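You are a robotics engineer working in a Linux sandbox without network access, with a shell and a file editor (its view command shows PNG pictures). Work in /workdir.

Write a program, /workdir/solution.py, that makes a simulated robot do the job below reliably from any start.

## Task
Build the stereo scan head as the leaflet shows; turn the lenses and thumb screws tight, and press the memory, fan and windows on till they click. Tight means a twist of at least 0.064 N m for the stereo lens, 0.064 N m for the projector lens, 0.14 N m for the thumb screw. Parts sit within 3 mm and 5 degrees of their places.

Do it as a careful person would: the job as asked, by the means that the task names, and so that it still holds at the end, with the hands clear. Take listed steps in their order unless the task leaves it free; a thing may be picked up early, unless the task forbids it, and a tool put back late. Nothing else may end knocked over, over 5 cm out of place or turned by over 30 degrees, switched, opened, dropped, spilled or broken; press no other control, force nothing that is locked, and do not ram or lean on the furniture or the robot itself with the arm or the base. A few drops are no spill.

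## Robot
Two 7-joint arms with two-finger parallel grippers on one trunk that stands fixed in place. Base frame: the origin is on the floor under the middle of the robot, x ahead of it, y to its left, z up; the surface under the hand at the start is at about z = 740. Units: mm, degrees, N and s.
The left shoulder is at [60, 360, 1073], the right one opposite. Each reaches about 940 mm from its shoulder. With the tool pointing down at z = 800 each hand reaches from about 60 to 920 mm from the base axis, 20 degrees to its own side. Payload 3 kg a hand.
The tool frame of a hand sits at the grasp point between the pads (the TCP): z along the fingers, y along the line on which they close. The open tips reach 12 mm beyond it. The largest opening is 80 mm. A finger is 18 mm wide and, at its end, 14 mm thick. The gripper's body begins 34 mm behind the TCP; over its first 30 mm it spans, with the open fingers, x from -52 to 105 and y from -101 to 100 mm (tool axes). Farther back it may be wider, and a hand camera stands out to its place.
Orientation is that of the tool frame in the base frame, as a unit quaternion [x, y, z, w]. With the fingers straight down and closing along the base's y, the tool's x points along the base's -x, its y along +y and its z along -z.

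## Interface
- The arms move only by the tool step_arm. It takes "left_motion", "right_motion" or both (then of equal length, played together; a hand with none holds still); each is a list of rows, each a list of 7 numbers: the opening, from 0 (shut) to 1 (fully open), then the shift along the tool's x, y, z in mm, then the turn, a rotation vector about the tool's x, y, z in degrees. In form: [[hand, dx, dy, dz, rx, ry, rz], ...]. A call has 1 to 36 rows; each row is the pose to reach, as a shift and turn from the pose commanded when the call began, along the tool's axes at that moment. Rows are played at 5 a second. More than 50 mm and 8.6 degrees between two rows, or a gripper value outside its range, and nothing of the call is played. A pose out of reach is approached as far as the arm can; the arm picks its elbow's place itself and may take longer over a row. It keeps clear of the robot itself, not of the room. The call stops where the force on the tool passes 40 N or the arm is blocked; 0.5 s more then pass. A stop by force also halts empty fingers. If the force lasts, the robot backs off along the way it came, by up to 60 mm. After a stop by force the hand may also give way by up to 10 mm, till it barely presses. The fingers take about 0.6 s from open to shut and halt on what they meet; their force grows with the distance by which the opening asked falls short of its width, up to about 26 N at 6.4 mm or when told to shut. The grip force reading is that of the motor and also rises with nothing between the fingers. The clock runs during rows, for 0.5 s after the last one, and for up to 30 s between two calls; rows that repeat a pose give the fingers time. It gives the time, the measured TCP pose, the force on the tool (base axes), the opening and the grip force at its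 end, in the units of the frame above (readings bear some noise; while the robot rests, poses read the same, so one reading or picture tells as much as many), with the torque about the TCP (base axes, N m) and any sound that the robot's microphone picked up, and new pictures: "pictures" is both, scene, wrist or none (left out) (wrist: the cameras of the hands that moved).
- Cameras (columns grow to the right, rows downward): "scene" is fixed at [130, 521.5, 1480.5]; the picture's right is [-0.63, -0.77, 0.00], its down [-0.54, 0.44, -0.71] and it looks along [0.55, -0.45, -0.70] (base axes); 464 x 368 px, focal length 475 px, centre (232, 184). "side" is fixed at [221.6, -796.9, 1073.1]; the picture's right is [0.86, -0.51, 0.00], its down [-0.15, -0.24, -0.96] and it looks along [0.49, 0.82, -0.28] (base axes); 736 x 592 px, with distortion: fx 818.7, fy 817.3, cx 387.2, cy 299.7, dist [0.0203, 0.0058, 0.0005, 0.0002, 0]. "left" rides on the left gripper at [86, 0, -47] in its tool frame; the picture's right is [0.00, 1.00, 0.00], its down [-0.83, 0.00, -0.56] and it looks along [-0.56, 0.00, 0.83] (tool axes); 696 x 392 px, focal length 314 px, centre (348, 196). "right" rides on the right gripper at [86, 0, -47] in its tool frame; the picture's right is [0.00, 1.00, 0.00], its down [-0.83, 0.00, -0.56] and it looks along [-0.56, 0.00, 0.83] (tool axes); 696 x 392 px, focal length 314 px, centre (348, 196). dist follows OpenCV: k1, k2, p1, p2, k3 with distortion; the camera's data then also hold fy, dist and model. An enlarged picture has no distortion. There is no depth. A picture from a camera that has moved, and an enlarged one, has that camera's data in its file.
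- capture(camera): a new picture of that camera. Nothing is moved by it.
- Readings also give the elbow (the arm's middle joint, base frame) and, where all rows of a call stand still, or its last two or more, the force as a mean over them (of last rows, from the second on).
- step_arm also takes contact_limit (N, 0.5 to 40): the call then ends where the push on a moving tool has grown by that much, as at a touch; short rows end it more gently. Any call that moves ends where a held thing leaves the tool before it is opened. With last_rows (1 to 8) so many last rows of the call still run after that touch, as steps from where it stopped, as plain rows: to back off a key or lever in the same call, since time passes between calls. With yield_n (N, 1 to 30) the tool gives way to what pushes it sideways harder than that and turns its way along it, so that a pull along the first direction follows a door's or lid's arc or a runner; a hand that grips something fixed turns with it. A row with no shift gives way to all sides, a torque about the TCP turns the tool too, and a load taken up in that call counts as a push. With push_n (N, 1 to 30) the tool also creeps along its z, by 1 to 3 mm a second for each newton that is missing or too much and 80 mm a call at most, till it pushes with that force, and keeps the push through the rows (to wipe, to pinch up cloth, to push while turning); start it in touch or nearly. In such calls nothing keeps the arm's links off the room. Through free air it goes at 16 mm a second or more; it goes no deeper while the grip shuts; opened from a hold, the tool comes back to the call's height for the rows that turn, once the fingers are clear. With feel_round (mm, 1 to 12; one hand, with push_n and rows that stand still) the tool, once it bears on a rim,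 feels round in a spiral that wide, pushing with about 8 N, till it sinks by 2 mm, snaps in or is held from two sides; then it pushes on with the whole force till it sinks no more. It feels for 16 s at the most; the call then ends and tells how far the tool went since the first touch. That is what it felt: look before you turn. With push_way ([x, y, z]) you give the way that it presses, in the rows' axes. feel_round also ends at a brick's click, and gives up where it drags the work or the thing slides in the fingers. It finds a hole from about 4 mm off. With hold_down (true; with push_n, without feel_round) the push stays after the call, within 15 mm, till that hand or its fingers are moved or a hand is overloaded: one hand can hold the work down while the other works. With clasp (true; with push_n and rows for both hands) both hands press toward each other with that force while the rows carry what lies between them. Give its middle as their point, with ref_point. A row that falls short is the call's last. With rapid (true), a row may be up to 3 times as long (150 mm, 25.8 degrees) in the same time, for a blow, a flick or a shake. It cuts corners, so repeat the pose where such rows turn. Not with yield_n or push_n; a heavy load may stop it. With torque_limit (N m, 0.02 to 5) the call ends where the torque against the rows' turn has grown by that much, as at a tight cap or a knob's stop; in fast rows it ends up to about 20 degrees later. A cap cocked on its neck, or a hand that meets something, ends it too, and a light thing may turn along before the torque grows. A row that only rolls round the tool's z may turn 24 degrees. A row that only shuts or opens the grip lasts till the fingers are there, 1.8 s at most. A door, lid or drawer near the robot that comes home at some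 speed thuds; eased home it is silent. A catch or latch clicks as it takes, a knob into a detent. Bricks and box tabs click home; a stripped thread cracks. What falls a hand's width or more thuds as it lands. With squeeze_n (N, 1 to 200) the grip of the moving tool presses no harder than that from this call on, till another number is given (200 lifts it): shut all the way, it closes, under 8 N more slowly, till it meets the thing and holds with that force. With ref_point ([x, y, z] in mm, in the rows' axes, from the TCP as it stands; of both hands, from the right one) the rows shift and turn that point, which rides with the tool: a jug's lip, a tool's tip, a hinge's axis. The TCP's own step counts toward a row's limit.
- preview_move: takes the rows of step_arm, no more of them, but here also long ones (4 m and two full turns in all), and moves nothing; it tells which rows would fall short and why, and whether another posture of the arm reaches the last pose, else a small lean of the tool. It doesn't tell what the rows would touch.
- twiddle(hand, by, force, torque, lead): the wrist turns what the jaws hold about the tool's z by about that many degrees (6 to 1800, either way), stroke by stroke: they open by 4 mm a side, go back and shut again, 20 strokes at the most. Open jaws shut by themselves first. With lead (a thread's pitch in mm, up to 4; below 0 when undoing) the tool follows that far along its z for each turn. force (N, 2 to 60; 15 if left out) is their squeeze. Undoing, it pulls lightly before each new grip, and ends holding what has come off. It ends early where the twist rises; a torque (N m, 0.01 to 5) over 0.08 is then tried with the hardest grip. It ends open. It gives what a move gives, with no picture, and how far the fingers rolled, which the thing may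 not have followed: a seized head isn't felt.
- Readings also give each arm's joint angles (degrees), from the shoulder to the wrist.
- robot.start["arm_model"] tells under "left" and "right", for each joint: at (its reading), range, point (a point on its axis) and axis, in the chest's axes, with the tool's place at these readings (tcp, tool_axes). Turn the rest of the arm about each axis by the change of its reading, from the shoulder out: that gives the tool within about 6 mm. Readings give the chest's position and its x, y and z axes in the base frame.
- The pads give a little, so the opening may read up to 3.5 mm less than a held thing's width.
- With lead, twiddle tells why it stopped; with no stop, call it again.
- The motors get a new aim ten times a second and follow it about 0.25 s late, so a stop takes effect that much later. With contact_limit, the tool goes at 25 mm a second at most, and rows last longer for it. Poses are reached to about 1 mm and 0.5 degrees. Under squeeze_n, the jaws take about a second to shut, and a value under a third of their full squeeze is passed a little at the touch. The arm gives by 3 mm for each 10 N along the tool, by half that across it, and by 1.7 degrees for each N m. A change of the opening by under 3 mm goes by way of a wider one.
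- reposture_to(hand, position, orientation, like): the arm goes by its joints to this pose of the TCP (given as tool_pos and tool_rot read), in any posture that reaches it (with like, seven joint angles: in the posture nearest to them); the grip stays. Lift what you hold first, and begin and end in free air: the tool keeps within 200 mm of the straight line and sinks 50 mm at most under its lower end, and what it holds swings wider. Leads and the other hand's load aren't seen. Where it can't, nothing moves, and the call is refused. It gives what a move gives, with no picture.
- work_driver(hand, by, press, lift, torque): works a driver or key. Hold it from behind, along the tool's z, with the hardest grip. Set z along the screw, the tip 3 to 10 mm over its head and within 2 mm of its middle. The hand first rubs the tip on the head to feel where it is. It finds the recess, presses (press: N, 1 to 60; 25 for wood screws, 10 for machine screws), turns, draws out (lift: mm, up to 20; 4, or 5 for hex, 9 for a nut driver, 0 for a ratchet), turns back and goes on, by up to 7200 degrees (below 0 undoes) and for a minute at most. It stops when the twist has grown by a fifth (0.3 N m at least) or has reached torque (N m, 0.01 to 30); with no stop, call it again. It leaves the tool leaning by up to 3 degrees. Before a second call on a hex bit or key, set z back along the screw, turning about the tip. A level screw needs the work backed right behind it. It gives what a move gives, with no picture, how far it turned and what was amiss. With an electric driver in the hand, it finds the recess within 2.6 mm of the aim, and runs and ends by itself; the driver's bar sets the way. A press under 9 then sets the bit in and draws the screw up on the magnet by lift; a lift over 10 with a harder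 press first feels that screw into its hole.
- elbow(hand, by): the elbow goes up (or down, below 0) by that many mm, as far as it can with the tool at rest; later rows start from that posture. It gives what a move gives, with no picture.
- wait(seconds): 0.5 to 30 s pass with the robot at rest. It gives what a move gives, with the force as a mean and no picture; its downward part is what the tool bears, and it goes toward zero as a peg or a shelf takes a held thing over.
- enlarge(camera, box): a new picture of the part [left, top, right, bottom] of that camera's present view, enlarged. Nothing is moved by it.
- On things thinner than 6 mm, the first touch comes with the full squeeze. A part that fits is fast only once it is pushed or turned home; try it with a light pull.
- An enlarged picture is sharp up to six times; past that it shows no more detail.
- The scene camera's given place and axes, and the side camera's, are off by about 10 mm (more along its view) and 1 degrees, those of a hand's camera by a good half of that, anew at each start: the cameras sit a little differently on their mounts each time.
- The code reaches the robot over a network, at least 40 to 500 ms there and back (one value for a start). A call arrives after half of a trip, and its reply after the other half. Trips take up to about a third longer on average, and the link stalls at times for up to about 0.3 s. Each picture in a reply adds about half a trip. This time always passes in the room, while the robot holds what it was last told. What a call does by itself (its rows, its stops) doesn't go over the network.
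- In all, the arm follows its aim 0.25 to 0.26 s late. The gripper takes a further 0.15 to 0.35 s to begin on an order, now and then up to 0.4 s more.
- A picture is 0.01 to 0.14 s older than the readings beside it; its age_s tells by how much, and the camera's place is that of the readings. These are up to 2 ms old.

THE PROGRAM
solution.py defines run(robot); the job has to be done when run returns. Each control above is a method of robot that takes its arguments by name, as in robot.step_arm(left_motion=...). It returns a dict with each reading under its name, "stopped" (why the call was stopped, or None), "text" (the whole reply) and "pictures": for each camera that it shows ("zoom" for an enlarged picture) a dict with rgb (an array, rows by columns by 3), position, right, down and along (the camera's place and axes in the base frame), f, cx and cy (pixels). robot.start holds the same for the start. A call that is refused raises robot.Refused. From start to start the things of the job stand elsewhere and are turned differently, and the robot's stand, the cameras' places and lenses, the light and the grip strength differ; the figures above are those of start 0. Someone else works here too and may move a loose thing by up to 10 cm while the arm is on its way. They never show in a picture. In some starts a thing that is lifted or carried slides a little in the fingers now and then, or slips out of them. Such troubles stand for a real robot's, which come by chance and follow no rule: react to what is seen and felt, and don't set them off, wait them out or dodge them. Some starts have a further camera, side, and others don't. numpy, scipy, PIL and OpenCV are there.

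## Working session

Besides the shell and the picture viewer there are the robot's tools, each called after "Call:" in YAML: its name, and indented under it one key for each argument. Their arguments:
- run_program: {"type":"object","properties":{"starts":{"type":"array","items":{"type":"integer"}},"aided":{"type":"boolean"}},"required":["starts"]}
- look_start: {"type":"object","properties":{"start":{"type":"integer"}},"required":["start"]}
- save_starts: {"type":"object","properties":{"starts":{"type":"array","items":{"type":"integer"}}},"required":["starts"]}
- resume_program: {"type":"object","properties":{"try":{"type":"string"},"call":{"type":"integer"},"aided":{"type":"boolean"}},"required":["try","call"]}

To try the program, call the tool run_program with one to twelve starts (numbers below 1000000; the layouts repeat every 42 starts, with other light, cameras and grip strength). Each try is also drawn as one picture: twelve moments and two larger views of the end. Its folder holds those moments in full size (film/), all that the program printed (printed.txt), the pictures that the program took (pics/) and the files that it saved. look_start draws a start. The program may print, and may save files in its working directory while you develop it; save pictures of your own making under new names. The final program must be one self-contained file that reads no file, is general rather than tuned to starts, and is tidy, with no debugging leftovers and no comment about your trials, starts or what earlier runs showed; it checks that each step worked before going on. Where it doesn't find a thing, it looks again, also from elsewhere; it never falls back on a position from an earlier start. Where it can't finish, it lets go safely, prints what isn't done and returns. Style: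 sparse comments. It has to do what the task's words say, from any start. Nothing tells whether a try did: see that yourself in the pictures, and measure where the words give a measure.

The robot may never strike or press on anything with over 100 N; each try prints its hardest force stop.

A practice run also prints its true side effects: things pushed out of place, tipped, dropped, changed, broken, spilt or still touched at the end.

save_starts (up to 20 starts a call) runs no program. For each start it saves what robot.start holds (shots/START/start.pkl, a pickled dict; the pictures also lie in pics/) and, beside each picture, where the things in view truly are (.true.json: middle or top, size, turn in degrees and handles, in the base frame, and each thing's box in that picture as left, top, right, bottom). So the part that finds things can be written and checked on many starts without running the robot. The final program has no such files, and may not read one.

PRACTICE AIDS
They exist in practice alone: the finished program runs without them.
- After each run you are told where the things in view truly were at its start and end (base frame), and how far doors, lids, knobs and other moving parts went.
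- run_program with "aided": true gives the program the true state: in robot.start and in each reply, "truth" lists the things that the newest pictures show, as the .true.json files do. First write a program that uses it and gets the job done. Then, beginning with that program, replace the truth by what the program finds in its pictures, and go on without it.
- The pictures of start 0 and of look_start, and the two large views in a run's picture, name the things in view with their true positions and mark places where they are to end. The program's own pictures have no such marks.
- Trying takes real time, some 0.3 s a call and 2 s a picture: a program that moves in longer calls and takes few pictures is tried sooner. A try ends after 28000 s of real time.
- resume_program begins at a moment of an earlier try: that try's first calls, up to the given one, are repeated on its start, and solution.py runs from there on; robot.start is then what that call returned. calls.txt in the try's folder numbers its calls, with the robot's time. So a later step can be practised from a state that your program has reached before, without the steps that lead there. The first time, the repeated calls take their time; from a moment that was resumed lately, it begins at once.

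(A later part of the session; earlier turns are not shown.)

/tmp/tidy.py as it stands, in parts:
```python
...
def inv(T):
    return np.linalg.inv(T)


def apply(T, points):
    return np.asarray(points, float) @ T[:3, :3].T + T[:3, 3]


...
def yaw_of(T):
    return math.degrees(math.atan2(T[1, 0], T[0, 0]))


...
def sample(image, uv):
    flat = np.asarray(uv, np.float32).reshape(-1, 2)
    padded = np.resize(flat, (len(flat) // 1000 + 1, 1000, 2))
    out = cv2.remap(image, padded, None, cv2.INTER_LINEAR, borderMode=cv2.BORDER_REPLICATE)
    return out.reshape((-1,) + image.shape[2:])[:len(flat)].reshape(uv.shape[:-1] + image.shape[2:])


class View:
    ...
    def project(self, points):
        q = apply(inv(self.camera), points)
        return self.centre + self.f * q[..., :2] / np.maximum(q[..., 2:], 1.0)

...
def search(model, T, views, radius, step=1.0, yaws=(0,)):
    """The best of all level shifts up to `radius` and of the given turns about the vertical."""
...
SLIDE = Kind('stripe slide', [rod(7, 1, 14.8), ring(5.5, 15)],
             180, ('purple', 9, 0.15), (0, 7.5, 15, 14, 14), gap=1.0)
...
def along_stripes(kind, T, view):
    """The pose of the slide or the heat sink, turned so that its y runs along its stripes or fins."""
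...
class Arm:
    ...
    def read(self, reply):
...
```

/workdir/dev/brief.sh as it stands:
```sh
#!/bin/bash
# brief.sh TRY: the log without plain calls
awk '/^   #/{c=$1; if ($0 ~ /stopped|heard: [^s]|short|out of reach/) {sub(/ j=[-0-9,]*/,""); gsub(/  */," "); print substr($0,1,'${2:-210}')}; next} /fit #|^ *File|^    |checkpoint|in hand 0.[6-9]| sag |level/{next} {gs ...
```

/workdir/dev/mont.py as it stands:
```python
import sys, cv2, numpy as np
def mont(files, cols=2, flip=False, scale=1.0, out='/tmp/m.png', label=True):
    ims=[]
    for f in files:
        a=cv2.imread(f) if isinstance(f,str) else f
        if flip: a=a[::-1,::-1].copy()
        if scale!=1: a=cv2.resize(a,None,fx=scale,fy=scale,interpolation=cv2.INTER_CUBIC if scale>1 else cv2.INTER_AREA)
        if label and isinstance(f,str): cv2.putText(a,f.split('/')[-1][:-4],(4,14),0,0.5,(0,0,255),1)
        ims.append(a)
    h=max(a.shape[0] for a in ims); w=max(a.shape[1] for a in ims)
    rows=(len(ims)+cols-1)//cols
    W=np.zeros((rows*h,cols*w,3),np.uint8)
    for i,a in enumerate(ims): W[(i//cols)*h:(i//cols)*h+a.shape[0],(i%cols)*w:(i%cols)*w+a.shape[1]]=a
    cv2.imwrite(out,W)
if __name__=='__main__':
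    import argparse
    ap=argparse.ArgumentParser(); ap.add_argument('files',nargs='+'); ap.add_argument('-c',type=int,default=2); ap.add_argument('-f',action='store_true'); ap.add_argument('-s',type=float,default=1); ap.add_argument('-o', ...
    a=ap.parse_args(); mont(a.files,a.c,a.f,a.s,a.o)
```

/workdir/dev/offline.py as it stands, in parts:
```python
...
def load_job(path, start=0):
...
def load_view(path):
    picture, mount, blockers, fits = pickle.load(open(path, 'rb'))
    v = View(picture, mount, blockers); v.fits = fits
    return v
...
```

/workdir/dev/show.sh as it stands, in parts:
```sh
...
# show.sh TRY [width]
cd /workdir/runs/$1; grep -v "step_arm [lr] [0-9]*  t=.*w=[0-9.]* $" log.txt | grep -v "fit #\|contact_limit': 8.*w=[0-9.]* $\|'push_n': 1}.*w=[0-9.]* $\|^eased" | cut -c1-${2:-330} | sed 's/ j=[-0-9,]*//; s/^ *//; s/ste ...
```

```bash
cd /workdir && sed -n '/def along_stripes/,/^def [a-z_]*(/p' src/c_things.py; grep "^chassis\|^stripe\|relocate" runs/042_start102/log.txt; sed -n '/checkpoint right camera/,/checkpoint projector lens/p' runs/042_start102/log.txt | cut -c1-200 | sed 's/ j=[-0-9,]*//' | head -80; sed -n '/checkpoint right camera/,/LOST/p' runs/042_start111/log.txt | cut -c1-260 | sed 's/ j=[-0-9,]*//'
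```

```text
def along_stripes(kind, T, view):
    """The pose of the slide or the heat sink, turned so that its y runs along its stripes or fins."""
    if kind not in (SLIDE, SINK):
        return T
    axis = np.linspace(-0.65, 0.65, 81) * kind.radius
    grid = np.stack(np.meshgrid(axis, axis, [kind.height]), -1)[:, :, 0]
    dy, dx = np.gradient(sample(view.tone, view.project(apply(T, grid)))[..., 0])
    across = np.angle(((dx + 1j * dy) ** 2)[np.hypot(grid[..., 0], grid[..., 1]) < axis[-1]].sum(), deg=True) / 2
    return T @ pose(yaw=across if kind is SLIDE else 90 * round(across / 90))


chassis [652.   -10.68 740.  ] -105.79
stripe slide [ 729.93 -320.98  740.  ] -90.00
relocate 0.63 [-0.09  0.12] 0.03
== checkpoint right camera call 185
slide / stripe slide final right 7.16 [-0.68  0.39 20.24] (array([-4.33,  2.5 ,  0.  ]), 59.99999998932759) 7 14 None
   #186 step_arm r 13  t=369 p=[ 730.7 -318.8  806.5] F=[-0.4 -0.1 -0.8] M=0.020 g=0 w=27.5 
      fit #187 ['SLIDE'] moved [ 0.38  0.01 -0.  ] [ 0.  0. -0.] support 0.89 1.00
slide / stripe slide final right 7.13 [-0.68  0.39 20.24] (array([-4.01,  2.98,  0.  ]), 53.34476371863153) 7 14 None
   #188 step_arm r 4  t=372 p=[ 729.9 -321.3  805.2] F=[-0.5 -0.4  0.3] M=0.000 g=0 w=27.5 
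      fit #189 ['SLIDE'] moved [ 0.25 -0.08 -0.  ] [ 0.  0. -0.] support 0.88 1.00
   #190 step_arm r 10 {'contact_limit': 8} t=375 p=[ 730.3 -320.6  760.9] F=[-0.5 -0.1  0.3] M=0.000 g=0 w=27.5 
   #191 step_arm r 3  t=377 p=[ 730.3 -320.6  761. ] F=[-0.2 -0.1  0.5] M=0.010 g=27 w=12.3 
      fit #192 ['SLIDE'] moved [ 0.05 -0.12  0.29] [-1.22 -2.12 -0.01] support 0.89 0.65
   in hand 0.89
   #193 step_arm r 7 {'contact_limit': 10} t=379 p=[ 730.  -320.9  785.6] F=[-0.1 -0.9  0.4] M=-0.010 g=28 w=12.3 
   #194 step_arm r 19  t=383 p=[647.3 -26.6 842.4] F=[0.  0.4 0.1] M=0.000 g=28 w=12.2 
      fit #195 ['SLIDE'] moved [ 0.    0.02 -0.24] [-0. -0. -0.] support 0.92 0.66
   SLID 0.94 0.92
      fit #196 ['PROJECTOR'] moved [ 0.14  0.1  -0.  ] [-0.   0.   0.2] support 0.86 0.78
      fit #196 ['PROJECTOR'] moved [ 0.14  0.1  -0.  ] [-0.   0.   0.2] support 0.86 0.78
   #197 step_arm r 6 {'contact_limit': 6} t=386 p=[647.7 -27.5 811.2] F=[ 0.5 -0.4  0.8] M=0.010 g=28 w=12.2 
   #198 step_arm r 15 {'push_n': 4, 'yield_n': 1.5} t=390 p=[648.1 -27.  802. ] F=[-0.5 -0.2  4. ] M=-0.010 g=28 w=12.2 
   level [-0.72  0.22  0.55] [ 0.1   0.14 -0.01]
   #199 step_arm r 5 {'push_n': 1} t=391 p=[648.1 -27.  802. ] F=[0.3 0.3 0.1] M=0.020 g=28 w=12.2 
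   #200 step_arm r 3  t=392 p=[648.1 -27.  802. ] F=[-0.5 -0.4  0.4] M=0.020 g=0 w=20.6 
   #201 step_arm r 7  t=394 p=[647.5 -26.5 845.7] F=[-0.1 -0.2  0.4] M=0.000 g=0 w=20.6 
      fit #202 ['SLIDE'] moved [-0.71  0.13  0.  ] [-0. -0.  0.] support 0.95 0.73
   left [-1.42  0.41] 2.62 0.94
slide / stripe slide final right 8.39 [ 1.64 -0.44 20.88] (array([ 8.35, -5.51,  0.  ]), 56.58841953906092) 7 14 None
   #203 step_arm r 7  t=398 p=[647.1 -28.9 845.8] F=[-0.5  0.1 -0.8] M=-0.020 g=0 w=27.6 
      fit #204 ['SLIDE'] moved [-0.03  0.05  0.  ] [-0.  0. -0.] support 0.91 0.72
   #205 step_arm r 10 {'contact_limit': 8} t=401 p=[646.9 -28.6 800.1] F=[-0.4  0.2 -0.2] M=0.030 g=0 w=27.6 
   #206 step_arm r 3  t=402 p=[646.9 -28.7 800. ] F=[ 0.2 -0.2  0.1] M=0.000 g=28 w=12.8 
      fit #207 ['SLIDE'] moved [-0.03 -0.3   0.89] [-0.33 -0.47  0.05] support 0.89 0.49
   in hand 0.89
   #208 step_arm r 7 {'contact_limit': 10} t=405 p=[647.4 -29.1 824.9] F=[0.6 0.4 0.2] M=-0.040 g=28 w=12.8 
   #209 step_arm r 4  t=406 p=[646.4 -28.8 841.6] F=[-0.8  0.7  0. ] M=0.040 g=28 w=12.8 
      fit #210 ['SLIDE'] moved [0.   0.   0.02] [-0. -0. -0.] support 0.82 0.67
   sag -0.02 0.82
      fit #211 ['PROJECTOR'] moved [-0.41 -0.17  0.  ] [ 0.    0.   -0.08] support 0.85 0.78
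      fit #211 ['PROJECTOR'] moved [-0.41 -0.17  0.  ] [ 0.    0.   -0.08] support 0.85 0.78
   #212 step_arm r 7 {'contact_limit': 6} t=409 p=[646.4 -28.9 809.8] F=[ 0.3 -0.5  0.5] M=0.020 g=28 w=12.8 
   #213 step_arm r 4  t=410 p=[646.  -29.4 810.3] F=[-0.1 -0.6 -0.6] M=0.000 g=28 w=12.8 
   #214 step_arm r 15 {'push_n': 4, 'yield_n': 1.5} t=414 p=[646.6 -28.9 799.8] F=[-0.7 -0.4  3.5] M=-0.010 g=28 w=12.8 
   level [-0.57  0.58 -0.2 ] [ 0.11 -0.07  0.09]
   #215 step_arm r 5 {'push_n': 1} t=415 p=[646.3 -29.5 799.8] F=[-0.1 -0.3  0.3] M=-0.010 g=28 w=12.8 
   #216 step_arm r 3  t=417 p=[646.4 -29.4 799.8] F=[ 0.4  0.4 -0.5] M=-0.020 g=0 w=21.1 
   #217 step_arm r 7  t=419 p=[646.1 -28.1 844. ] F=[-0.4  0.6 -0.5] M=0.000 g=0 w=21.1 
      fit #218 ['SLIDE'] moved [-0.13 -0.06  0.  ] [-0.  0.  0.] support 0.90 0.72
   left [-0.05  0.4 ] 0.59 0.90
== checkpoint slide call 218
projector lens / projector lens final right 0.25 [ 0. -0. 33.] (array([-0., -0.,  0.]), 60.000000000479126) 7 31 None
   #219 step_arm r 10  t=422 p=[ 712.2 -253.4  817. ] F=[-0.7 -1.1 -0.4] M=0.010 g=0 w=44.8 
      fit #220 ['BEAM_LENS'] moved [-0.24 -0.09 -0.  ] [-0. -0. -0.] support 0.71 1.00
   #221 step_arm r 10 {'contact_limit': 8} t=426 p=[ 709.9 -251.7  772.7] F=[0.2 0.1 0. ] M=-0.010 g=0 w=44.8 
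   #222 step_arm r 4  t=427 p=[ 709.3 -252.8  773.1] F=[ 0.7 -0.4 -0.7] M=-0.030 g=0 w=44.8 
   #223 step_arm r 4  t=428 p=[ 709.2 -252.8  773. ] F=[ 0.8 -0.6  0.4] M=-0.020 g=0 w=44.8 
   #224 step_arm r 4  t=430 p=[ 709.3 -252.8  773. ] F=[-0.4  0.3 -0.6] M=0.000 g=0 w=44.8 
   #225 step_arm r 4  t=431 p=[ 709.7 -251.8  772.9] F=[ 0.3 -0.1  1.2] M=-0.050 g=0 w=44.8 
   #226 step_arm r 3  t=433 p=[ 709.7 -251.8  772.8] F=[ 0.5  0.1 -0.2] M=0.010 g=28 w=29.8 
      fit #227 ['BEAM_LENS'] moved [-0.38  0.13 -0.15] [-0.13 -0.22 -0.01] support 0.80 0.80
   in hand 0.80
   #228 step_arm r 7 {'contact_limit': 10} t=436 p=[ 709.5 -251.6  797.1] F=[-0.4 -0.9 -1. ] M=0.010 g=28 w=29.8 
   #229 step_arm r 16  t=439 p=[647.6 -27.8 862.8] F=[ 0.  -0.2  0.4] M=-0.020 g=28 w=29.8 
      fit #230 ['BEAM_LENS'] moved [0.02 0.02 0.19] [-0.  0.  0.] support 0.78 0.80
   sag -0.19 0.78
      fit #231 ['PROJECTOR'] moved [ 0.42 -0.06  0.  ] [-0.   -0.    0.03] support 0.88 0.81
      fit #231 ['PROJECTOR'] moved [-0.58 -0.06  0.  ] [-0.   -0.    0.03] support 0.88 0.81
   #232 step_arm r 7 {'contact_limit': 6} t=442 p=[646.8 -28.3 830.4] F=[ 0.6  0.8 -1.3] M=-0.010 g=28 w=29.8 
   #233 step_arm r 21 {'push_n': 4, 'yield_n': 1.5} t=447 p=[647.1 -28.  815.3] F=[-0.6  1.3  4.2] M=-0.030 g=28 w=29.8 
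   level [-0.06  0.34  0.1 ] [-0.02 -0.26  0.02]
   #234 step_arm r 5 {'push_n': 1} t=449 p=[647.1 -28.  815.4] F=[ 0.4  1.6 -0.5] M=0.030 g=28 w=29.8 
   #235 step_arm r 3  t=450 p=[647.1 -28.  815.4] F=[-0.5  0.1  0.2] M=-0.020 g=0 w=37.8 
   #236 step_arm r 7  t=452 p=[646.7 -28.8 859.7] F=[ 0.2  0.  -0.1] M=0.050 g=0 w=37.8 
   strokes right 0.45 -150.00
   #237 step_arm r 11  t=455 p=[646.8 -27.5 859.2] F=[-0.3  0.  -0.1] M=0.040 g=0 w=44.6 
      fit #238 ['BEAM_LENS'] moved [-0.33 -0.42  0.  ] [-0. -0. -0.] support 0.85 1.00
   #239 step_arm r 10 {'contact_limit': 8} t=458 p=[646.3 -28.5 813.9] F=[ 1.2  0.  -0.5] M=0.000 g=0 w=44.6 
   #240 step_arm r 3  t=461 p=[646.4 -28.4 814.1] F=[ 0.3 -0.3  0.8] M=0.000 g=28 w=29.8 
   #241 twiddle r  {'by': 120, 'force': 16.0, 'torque': 0.2, 'lead': 0.9} t=468 p=[647.5 -28.7 813.7] F=[-0.7  0.1  0.2] M=0.010 g=0 w=47.2 fingers rolled: 120.0 | strokes: 2
   #242 step_arm r 18  t=472 p=[645.9 -27.9 813.8] F=[-0.4 -0.1  0.4] M=-0.040 g=0 w=47.2 
   #243 twiddle r  {'by': 120, 'force': 16.0, 'torque': 0.2, 'lead': 0.9} t=481 p=[647.1 -28.  813.5] F=[-0.7  0.4  0.3] M=-0.020 g=0 w=47.2 fingers rolled: 120.0 | strokes: 2
   #244 step_arm r 18  t=485 p=[646.5 -28.3 814. ] F=[-0.3 -0.9  0.1] M=0.000 g=0 w=47.2 
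== checkpoint right camera call 168
slide / stripe slide final right 7.14 [ 1.2  -1.2  20.88] (array([ 7.07, -7.07,  0.  ]), 44.9999999976299) 7 14 None
   #169 step_arm r 14  t=338 p=[ 754.9 -330.7  806. ] F=[ 0.1 -0.7  0.3] M=0.010 g=0 w=28.6 
      fit #170 ['SLIDE'] moved [ 0.3  -0.52 -0.  ] [-0. -0.  0.] support 0.89 1.00
   #171 step_arm r 10 {'contact_limit': 8} t=341 p=[ 751.4 -331.7  761.3] F=[-0.7 -0.9  0.7] M=0.000 g=0 w=28.6 
   #172 step_arm r 4  t=342 p=[ 752.1 -329.8  760.5] F=[-0.5 -0.4  0.3] M=-0.010 g=0 w=28.6 
   #173 step_arm r 4  t=344 p=[ 752.9 -330.8  760.8] F=[-0.8 -0.8 -0.3] M=-0.010 g=0 w=28.6 
   #174 step_arm r 3  t=345 p=[ 752.8 -330.7  760.8] F=[-0.2  0.4  0. ] M=-0.010 g=41 w=12.3 
      fit #175 ['SLIDE'] moved [ 0.68 -1.25  0.59] [-1.53 -1.02  0.07] support 0.85 0.65
   in hand 0.85
   #176 step_arm r 7 {'contact_limit': 10} t=346 p=[ 753.4 -330.5  762.2] F=[-0.1 -0.6  1.1] M=-0.010 g=40 w=12.3 stopped in row 2 (right hand): the force on the tool changed by as much as was asked; the commanded pose now lies on the 
   #177 step_arm r 3 {'contact_limit': 10} t=348 p=[ 752.8 -330.1  761.9] F=[ 0.5 -0.4  4. ] M=-0.050 g=40 w=12.3 
LOST the stripe slide is stuck
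```

```bash
cd /workdir && ls runs/042_start102 | grep -v "^v[0-9]\|^ck_\|^s[0-9]"; cat > /tmp/sl.py <<'E'
exec(open('/workdir/dev/offline.py').read())
ims = []
for n in (187, 189, 202, 204, 207, 210, 218):
    v = load_view('runs/042_start102/v%03d.pkl' % n)
    T = v.fits[-1][2]
    A = along_stripes(SLIDE, T, v); B = along_stripes(SLIDE, A, v)
    print(n, yaw_of(T), yaw_of(A), yaw_of(B))
    axis = np.linspace(-9, 9, 300)
    grid = np.stack(np.meshgrid(axis, axis, [SLIDE.height]), -1)[:, :, 0]
    im = np.stack([sample(v.rgb[..., c], v.project(apply(A, grid))) for c in (2, 1, 0)], -1)
    ims.append(np.uint8(im))
for n in (231, 238):
    v = load_view('runs/042_start102/v%03d.pkl' % n)
    A = along_stripes(SLIDE, B, v); print(n, yaw_of(A))
    ims.append(np.uint8(np.stack([sample(v.rgb[..., c], v.project(apply(A, grid))) for c in (2, 1, 0)], -1)))
ims.append(ims[-1] * 0)
cv2.imwrite('/tmp/m.png', np.vstack([np.hstack(ims[:5]), np.hstack(ims[5:])]))
E
python3 /tmp/sl.py
```

```text
calls.txt
film
film.png
log.txt
pics
printed.txt
solution.py
survey.pkl
187 -90.00000097850311 -96.65523626903045 -96.21556350091446
189 -96.65523679485796 -96.16780392756935 -96.19830050995824
202 -105.79348243217933 -108.41158045273292 -108.23886231523025
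204 -108.41158172444189 -108.31614694700325 -108.32244804131545
207 -108.52873218100495 -107.4606817343196 -107.50235855189581
210 -106.26990533091657 -105.14656306230683 -105.20462390259046
218 -105.80593415470277 -105.20168271036302 -105.24185968683516
231 -105.26348270410153
238 -40.6601565008
```

View /tmp/m.png

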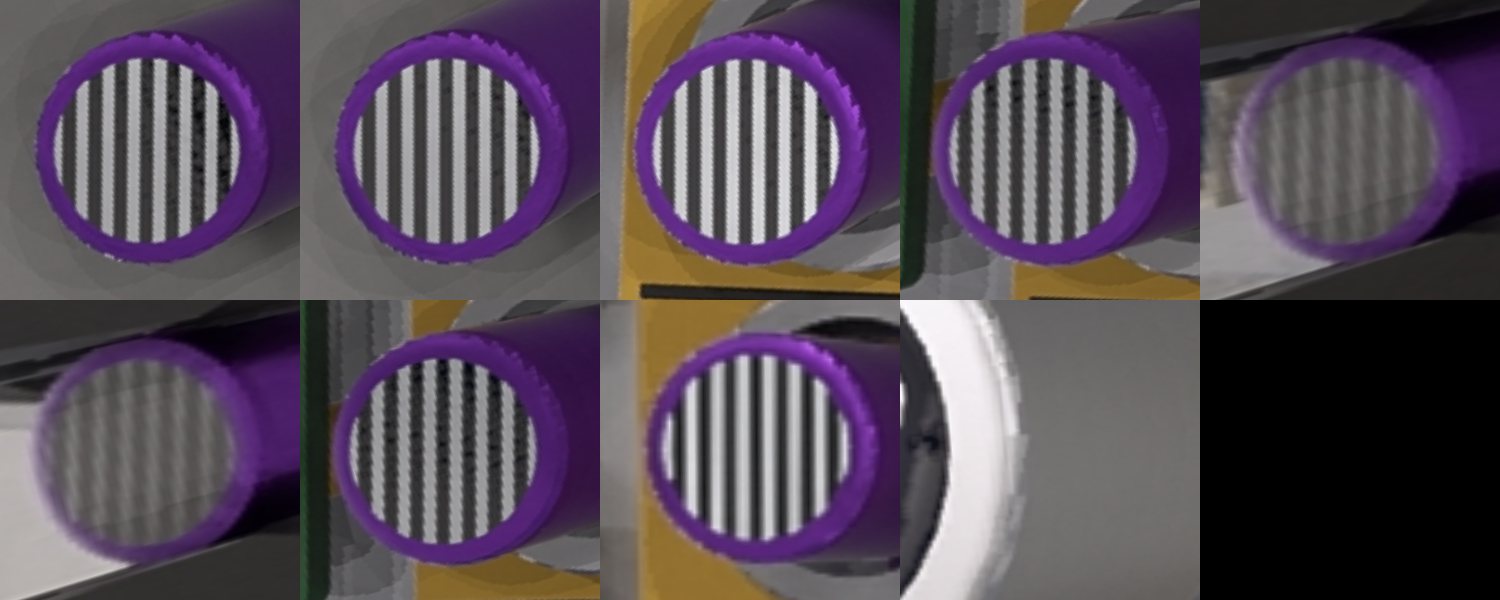

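```bash
cd /workdir && cat > /tmp/sl2.py <<'E'
exec(open('/workdir/dev/offline.py').read())
import re
truth = dict(zip(range(100, 112), (-93, -84, -102, -88, -91, -94, -89, -84, -94, -94, -84, -89)))
for s, t in truth.items():
    log = open('runs/042_start%d/log.txt' % s).read()
    n = int(re.search(r'checkpoint slide call (\d+)', log)[1])
    job = load_job('runs/042_start%d/ck_%03d.pkl' % (s, n))
    rel = re.findall(r'relocate .*\] (.*)', log)
    sec = log[log.index('checkpoint slide'):log.index('checkpoint projector lens')]
    print(s, 'chassis %.1f' % yaw_of(job.named['chassis'].T), 'slide %.1f' % yaw_of(job.named['slide'].T), 'end', t, 'drift %.1f' % (t - yaw_of(job.named['slide'].T)), rel, (inv(job.named['projector'].T) @ job.named['slide'].T)[:2, 3], re.findall(r'g=(\d\d)', sec)[0], sec.count('twiddle'), re.findall(r'level (\[.*?\])', sec))
E
python3 /tmp/sl2.py; sed -n '/checkpoint slide/,/checkpoint projector lens/p' runs/042_start102/log.txt | cut -c1-200 | sed 's/ j=[-0-9,]*//' | tail -24
```

```text
100 chassis -93.0 slide -93.5 end -93 drift 0.5 ['0.01'] [-0.29  0.98] 27 10 ['[-0.68  0.07  0.1 ]']
101 chassis -84.7 slide -84.4 end -84 drift 0.4 ['-0.01'] [-0.5   0.62] 24 10 ['[ 0.34 -0.39  0.5 ]']
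102 chassis -105.8 slide -105.2 end -102 drift 3.2 ['0.03'] [-0.46  0.23] 28 10 ['[-0.06  0.34  0.1 ]']
103 chassis -87.1 slide -87.3 end -88 drift -0.7 ['-0.01'] [-0.26  0.4 ] 40 10 ['[-0.29  0.   -0.  ]']
104 chassis -91.7 slide -91.0 end -91 drift 0.0 ['-0.02'] [-0.87  0.44] 22 10 ['[0.11 0.56 0.  ]']
105 chassis -93.4 slide -92.5 end -94 drift -1.5 ['-0.06'] [-1.56 -0.39] 38 10 ['[0.39 0.56 0.1 ]']
106 chassis -90.5 slide -88.9 end -89 drift -0.1 ['0.00'] [-0.29  0.71] 34 10 ['[-0.01  0.1   0.2 ]']
107 chassis -83.5 slide -84.0 end -84 drift -0.0 ['-0.03'] [-0.79  0.21] 29 10 ['[0.31 0.45 0.2 ]']
108 chassis -93.1 slide -93.2 end -94 drift -0.8 ['-0.03'] [-0.5   0.44] 22 10 ['[-0.06  0.52  0.  ]']
109 chassis -93.7 slide -94.1 end -94 drift 0.1 ['0.05'] [-0.06 -0.3 ] 34 10 ['[-1.23  0.17 -0.  ]']
110 chassis -83.0 slide -84.3 end -84 drift 0.3 ['-0.00'] [-1.   -0.08] 21 10 ['[-0.15  0.37  0.2 ]']
111 chassis -88.5 slide -89.6 end -89 drift 0.6 ['-0.01'] [-0.4   0.42] 40 10 ['[-0.36  0.41  0.1 ]']
   #244 step_arm r 18  t=485 p=[646.5 -28.3 814. ] F=[-0.3 -0.9  0.1] M=0.000 g=0 w=47.2 
   #245 twiddle r  {'by': 120, 'force': 16.0, 'torque': 0.2, 'lead': 0.9} t=494 p=[646.9 -28.5 813.8] F=[-0.2 -0.4  0.2] M=0.000 g=0 w=47.1 fingers rolled: 120.0 | strokes: 2
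   #246 step_arm r 18  t=498 p=[647.  -28.6 813.4] F=[-0.9 -0.6  0. ] M=-0.020 g=0 w=47.1 
   #247 twiddle r  {'by': 120, 'force': 16.0, 'torque': 0.2, 'lead': 0.9} t=507 p=[646.6 -28.5 813.2] F=[ 0.3 -0.1  0.3] M=0.000 g=0 w=47.1 fingers rolled: 120.0 | strokes: 2
   #248 step_arm r 17  t=511 p=[646.6 -27.6 813.4] F=[0.4 0.5 0.4] M=0.020 g=0 w=47.1 
   #249 twiddle r  {'by': 120, 'force': 16.0, 'torque': 0.2, 'lead': 0.9} t=520 p=[646.9 -28.2 813. ] F=[ 0.1 -0.5 -0.6] M=-0.050 g=0 w=45.7 fingers rolled: 120.0 | strokes: 2
   #250 step_arm r 18  t=524 p=[646.1 -28.8 813.5] F=[-0.5 -0.7  0.8] M=0.000 g=0 w=45.7 
   #251 twiddle r  {'by': 120, 'force': 16.0, 'torque': 0.2, 'lead': 0.9} t=533 p=[646.5 -28.7 813.4] F=[ 0.5  0.3 -0.2] M=-0.020 g=0 w=47.3 fingers rolled: 120.0 | strokes: 2
   #252 step_arm r 17  t=537 p=[646.  -28.2 813.2] F=[ 0.4 -0.1  0.5] M=-0.020 g=0 w=47.3 
   #253 twiddle r  {'by': 120, 'force': 16.0, 'torque': 0.2, 'lead': 0.9} t=546 p=[646.  -28.9 813.5] F=[ 0.4  0.4 -0.1] M=0.020 g=0 w=47.2 fingers rolled: 120.0 | strokes: 2
   #254 step_arm r 18  t=550 p=[647.4 -27.9 813.1] F=[-0.4 -0.4 -0.1] M=-0.020 g=0 w=47.2 
   #255 step_arm r 4  t=552 p=[646.3 -28.6 814.3] F=[-0.2 -0.4 -0.4] M=0.030 g=0 w=47.2 
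   #256 twiddle r  {'by': 120, 'force': 16.0, 'torque': 0.2, 'lead': 0.9} t=561 p=[646.5 -28.7 813.9] F=[ 0.7  0.2 -0.6] M=-0.030 g=0 w=46.0 fingers rolled: 120.0 | strokes: 2
   #257 step_arm r 18  t=565 p=[646.6 -28.4 813. ] F=[ 0.2  0.3 -1. ] M=0.010 g=0 w=46.0 
   #258 twiddle r  {'by': 120, 'force': 16.0, 'torque': 0.2, 'lead': 0.9} t=574 p=[646.8 -28.8 813.2] F=[ 0.1  0.2 -0.2] M=0.000 g=0 w=47.1 fingers rolled: 120.0 | strokes: 2
   #259 step_arm r 17  t=578 p=[646.2 -27.6 813.4] F=[ 0.2  0.1 -0.3] M=-0.030 g=0 w=47.1 
   #260 twiddle r  {'by': 120, 'force': 16.0, 'torque': 0.2, 'lead': 0.9} t=593 p=[646.2 -27.4 813.4] F=[-0.6  0.3  0.4] M=-0.010 g=0 w=47.1 fingers rolled: 2.0 | strokes: 2 | 
   #261 step_arm r 4  t=594 p=[647.7 -28.5 813.6] F=[ 0.6 -0.3  0. ] M=-0.010 g=0 w=47.1 
   #262 step_arm r 4  t=596 p=[645.3 -27.9 813.9] F=[0.  0.3 0.1] M=0.010 g=0 w=47.1 
   #263 step_arm r 4  t=597 p=[646.2 -28.3 813.6] F=[-0.9  1.6 -1.1] M=-0.020 g=0 w=47.1 
   #264 step_arm r 7  t=599 p=[645.  -27.7 858.3] F=[-0.1 -0.8 -0.4] M=-0.010 g=0 w=47.1 
      fit #265 ['BEAM_LENS'] moved [-0.57  0.18  0.  ] [-0. -0.  0.] support 0.83 1.00
   left [-0.29 -0.63] 0 0.83
== checkpoint projector lens call 265
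```

```bash
cd /workdir && cat src/a_head.py; sed -n 120,212p src/c_things.py
```

```text
"""Builds the stereo scan head.

Every thing is found by fitting a 3D edge model to the hand cameras' pictures; the same fit calibrates the
cameras and measures how a part sits in the fingers. Poses are 4x4 matrices, in mm.
"""
import collections
import contextlib
import copy
import functools
import math
import re

import cv2
import numpy as np
from scipy.spatial.transform import Rotation

TABLE = 740.0


# ---------------------------------------------------------------- poses

def unit(v):
    return v / np.maximum(np.linalg.norm(v, axis=-1, keepdims=True), 1e-9)


def turn(rotvec):
    T = np.eye(4)
    T[:3, :3] = Rotation.from_rotvec(rotvec, degrees=True).as_matrix()
    return T


def pose(x=0.0, y=0.0, z=0.0, yaw=0.0):
    T = turn([0, 0, yaw])
    T[:3, 3] = x, y, z
    return T


def raised(T, height):
    return pose(z=height) @ T


def distance(A, B):
    return math.hypot(*(A[:2, 3] - B[:2, 3]))


def inv(T):
    return np.linalg.inv(T)


def apply(T, points):
    return np.asarray(points, float) @ T[:3, :3].T + T[:3, 3]


def rotvec_of(T):
    return Rotation.from_matrix(T[:3, :3]).as_rotvec(degrees=True)


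def yaw_of(T):
    return math.degrees(math.atan2(T[1, 0], T[0, 0]))


def tilt_of(T):
    return math.degrees(math.acos(np.clip(T[2, 2], -1, 1)))


def wrap(angle, period=360.0):
    return (angle + period / 2) % period - period / 2


def upright(T, z):
    return pose(*T[:2, 3], z, yaw_of(T))


def patch(xs, ys, zs):
    return np.stack(np.meshgrid(xs, ys, zs), -1).reshape(-1, 3).astype(float)


def nudge(T, step):
    """T shifted and turned (radians) along its own axes."""
    D = turn(np.degrees(step[3:6]))
    D[:3, 3] = step[:3]
    return T @ D


    inside = near & ((uv >= 0) & (uv < view.size - 1)).all(-1)
    return sample(colour_mask(view, colour), uv) * inside.astype(np.uint8), corner


def disc(size):
    return cv2.getStructuringElement(cv2.MORPH_ELLIPSE, (size, size))


def bars(mask, corner, z, length):
    """Poses of the long blobs in a plan view."""
    count, labels, stats, _ = cv2.connectedComponentsWithStats(mask)
    for i in range(1, count):
        if stats[i, 2:4].max() > 0.35 * length:
            points = np.argwhere(labels == i) + corner
            middle = points.mean(0)
            way = np.linalg.eigh(np.cov(points.T))[1][:, 1]
            along = (points - middle) @ way
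            yaw = math.degrees(math.atan2(way[1], way[0]))
            for end in (along.min() + length / 2, along.max() - length / 2):
                yield pose(*(middle + end * way), z, -90 + wrap(yaw + 90, 180))


def guesses(kind, view, floor):
    """Rough poses at which the view's colours suggest the thing."""
    colour, height, _ = kind.cue
    mask, corner = plan_view(view, colour, floor + height)
    if kind is CHASSIS:
        thin = mask & ~cv2.dilate(cv2.morphologyEx(mask, cv2.MORPH_OPEN, disc(15)), disc(7))
        return [T @ pose(0, 35.75) for T in bars(cv2.dilate(thin, disc(5)), corner, floor, 304)]
    if kind is COVER:
        return list(bars(cv2.morphologyEx(cv2.dilate(mask, disc(5)), cv2.MORPH_OPEN, disc(21)), corner, floor, 385))
    _, _, stats, middles = cv2.connectedComponentsWithStats(cv2.morphologyEx(mask, cv2.MORPH_CLOSE, disc(5)))
    largest = 5 * kind.radius + 2 * kind.height
    return [pose(*(m[::-1] + corner), floor, -90) for s, m in zip(stats[1:], middles[1:])
            if s[4] > 25 and s[2:4].max() < largest]


def settle(kind, T, views, radius, span):
    """Searches round a rough pose, over turns up to `span`, and fits."""
    views = [v for v in views if v.shows(apply(T, kind.skin)).mean() > (0.25 if kind.radius < 70 else 0.05)]
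    if not views:
        return T, 0.0
    stride = math.degrees(2.5 / kind.radius)
    span = 0 if kind.round else min(span, kind.period / 2)
    yaws = np.arange(-(span // stride), span // stride + 1) * stride
    T = fit(kind.model, search(kind.model, T, views, radius, 2.0 if radius > 5 else 1.0, yaws), views)
    return T, support(kind.model, T, views)[0]


def find(kind, views, floor, allowed=lambda T: True, span=50):
    """Likely poses of the thing with their scores, the best first."""
    tried, found = [], []
    for view in views:
        for T in guesses(kind, view, floor):
            if not allowed(T) or any(distance(T, A) < 8 and abs(yaw_of(T) - yaw_of(A)) < 2 for A in tried):
                continue
            tried.append(T)
            big = kind.radius > 100
            T, score = settle(kind, T, views, 20 if big else 14, 3 if big else span)
            if score > 0.3 and allowed(T) and right_colour(kind, T, views):
                found.append((score, T))
    best = []
    for score, T in sorted(found, key=lambda f: -f[0]):
        if all(np.linalg.norm(T[:2, 3] - B[:2, 3]) > kind.radius for _, B in best):
            best.append((score, T))
    return best


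def calibrate(views, T):
    """Fits the views' camera mount on the bare chassis, first by its coloured trim, and gives the chassis' pose."""
    trim, coloured = Model(TRIM, CHASSIS.solids[4:], 1.0), [v.colours_only() for v in views]
    for radius in (20, 6):
        alone = [search(trim, T, [v], radius, 1.5, np.arange(-2, 2.1, 0.5)) for v in coloured]
        T = adjust(trim, T, coloured, (3, 3, 2, 1.5, 1), alone)
    return adjust(CHASSIS.model, T, views, (1.5, 1.2, 1.2, 1, 1, 0.8, 0.7, 0.6, 0.6))


def find_leaflet(views):
    T = search(LEAFLET, pose(920, 40, TABLE + 7, -90) @ turn([60, 0, 0]), views, 120, 5.0, range(-15, 16, 3))
    return fit(LEAFLET, T, views, reaches=(6, 4, 2.5, 2))


def along_stripes(kind, T, view):
    """The pose of the slide or the heat sink, turned so that its y runs along its stripes or fins."""
    if kind not in (SLIDE, SINK):
        return T
    axis = np.linspace(-0.65, 0.65, 81) * kind.radius
    grid = np.stack(np.meshgrid(axis, axis, [kind.height]), -1)[:, :, 0]
    dy, dx = np.gradient(sample(view.tone, view.project(apply(T, grid)))[..., 0])
    across = np.angle(((dx + 1j * dy) ** 2)[np.hypot(grid[..., 0], grid[..., 1]) < axis[-1]].sum(), deg=True) / 2
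    return T @ pose(yaw=across if kind is SLIDE else 90 * round(across / 90))
```

```bash
cd /workdir && for s in 108 110; do echo "== $s"; bash dev/brief.sh 042_start$s 150 | grep -v "picture\|place \|twiddle\|strokes\| left \[" | sed -n '/cover \//,$p' | cut -c1-150; done
```

```text
== 108
#409 cover / cover relay right 1.37 [ 4.55 0. 70.99] (([34.94, 2.12, 0. ]), -86.52696662914127) 8 58.00 None
#422 cover / cover final right 0.41 [ 0. -0. 71.] (([0., 0., 0.]), 93.22789141293796) 7 58 None
 #431 step_arm r 15 t=1277 p=[729.1 -39.9 930. ] F=[-0.5 -0.9 -0.9] M=-0.010 g=16 w=0.0 heard: thud | stopped in row 9 (right hand): the held thing le
#431 LOST the cover has left the fingers
#438  spot cover 0.86 [790.42 -64.53 740. ]
#438 cover / cover final right 0.44 [ 0. -0. 71.] (([ 0., -0., 0.]), 93.2901777696555) 7 58 None
#459 left screw / thumb screw final left 3.13 [-0. -0. 29.5] (([ 0., -0., 0.]), -49.95738068055842) 7 21.20 None
#534 right screw / thumb screw final left 3.32 [-0. -0. 29.5] (([ 0., -0., 0.]), -64.95738068055843) 7 21.20 None
#605 left red window / red window final left 5.23 [-0. -0. 19.2] (([0., 0., 0.]), -45.00000000025182) 7 37.00 None
#625 white window / white window final left 5.19 [-0. -0. 19.2] (([-0., -0., 0.]), -44.99999999920459) 7 41.00 None
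#645 green window / green window final left 5.24 [-0. -0. 19.2] (([0., 0., 0.]), -45.00000000018081) 7 27.00 None
 #653 step_arm l 35 t=2195 p=[634.7 283.8 831.9] F=[ 0. -1.2 -0.3] M=-0.020 g=15 w=0.0 stopped in row 9 (left hand): the held thing left the tool; the
#653 LOST the green window has left the fingers
#666  sighting green window 0.75 0.98 [694.37 294.63 753.57] 179.40 1.00
#666 green window / green window handover left 11.19 [-0.01 0. -1. ] (([-0., -0., 0.]), -93.14809546624821) 7 27.00 None
#668  still there 0.92 0.52
#682  sighting green window 0.83 0.89 [600.03 6.77 930.12] 89.52 0.89
#682  seen in hand [-0. 0.38 -0.58] [-0.17 -1.06 -0. ]
#696 green window / green window final left 5.38 [-0. -0. 19.2] (([-0., -0., 0.]), -44.98228727242854) 7 27.00 None
#717 right red window / red window final left 5.24 [-0. -0. 19.2] (([-0., 0., 0.]), -44.999999999004835) 7 37.00 None
== 110
#417 cover / cover relay right 2.99 [64.55 0. 70.99] (([34.97, -1.42, 0. ]), -92.33116893035917) 8 58.00 None
#429 cover / cover final right 0.50 [ 0. -0. 71.] (([ 0., -0., 0.]), 87.71397518865363) 7 58 None
#445 left screw / thumb screw final left 4.23 [-0.78 -0.21 30.24] (([-3.4 , -3.66, 0. ]), -42.8939942461144) 7 21.20 None
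#519 right screw / thumb screw final left 6.35 [-2.71 -0.73 31.42] (([-10.21, -10.99, 0. ]), -42.89399451285461) 7 21.20 None
 #528 step_arm l 36 t=1505 p=[593.2 106.3 831. ] F=[-0.7 -1.4 -0.5] M=0.030 g=17 w=0.1 stopped in row 24 (left hand): the held thing left the tool; th
#528 LOST the thumb screw has left the fingers
#541  sighting thumb screw 0.70 0.95 [496.01 48.38 750.48] 91.26 1.00
#541 right screw / thumb screw handover left 9.81 [ 5.9 0. -0.2] (([-0., -0., 0.]), -71.30996802648438) 7 4.00 None
#543  still there 0.84 0.26
#556  sighting thumb screw 0.72 0.94 [603.06 3.1 885.31] 23.42 0.96
#556  seen in hand [-0.05 -0.03 0.6 ] [ 1.22 0.63 -0.29]
#628 left red window / red window final left 5.22 [-0. -0. 19.2] (([0., 0., 0.]), -59.99999999997722) 7 37.00 None
#648 white window / white window final left 5.25 [-0. -0. 19.2] (([ 0., -0., 0.]), -44.999999999694374) 7 41.00 None
#667 green window / green window final left 5.27 [-0. -0. 19.2] (([-0., 0., 0.]), -45.00000000133954) 7 27.00 None
#687 right red window / red window final left 6.60 [-0.43 -0.75 19.94] (([-2.5 , -4.33, 0. ]), -29.99999998100028) 7 37.00 None
```

```bash
cd /workdir && python3 dev/final.py && cp solution.py old/tidy_v1.py && grep -n "#" solution.py | grep -v "# -----" | cut -c1-150; grep -n "open(\|pickle\|imwrite\|truth\|print(" solution.py
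```

```text
2316 lines
196:TONES = np.float32([[9, 20, 11], [9, -20, 11], [9, 0, -22]])  # brightness and two colour differences
465:RACKED = MEMORY, SCREW  # these cannot stand by themselves
1156:STROKE = 120  # degrees that the wrist turns a thread at a time
1157:MARGINS = ((7, 0), (3.5, 1.5), (2, 4))  # room beside each pad before it closes, and what that costs
1182:        self.stood = None  # its last place on the table
1575:# A part goes on its base at u along it. Its foot enters at the level `entry`, comes to `rest` under a light
1576:# push and ends at `seat`, clicked home or turned tight.
1599:# Kind, how many, and the side on which they are laid out (0: either).
1605:# The left hand's place, yaw and pitch for the first pictures; the right hand mirrors them.
1609:# Places over which to look for a thing that is missing.
1614:LEAD = 0.9  # of the threads, per turn
2154:            # A weak grip may slip on the head before it reaches the higher torque.
2248:            print(f'Gripping anew, because {reason}.')
2291:                print(f'Looking again, because {reason}.')
2311:        print('The scan head is built.')
2314:        print(f'Stopped, because {reason}. Not done:', ', '.join(undone))
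```

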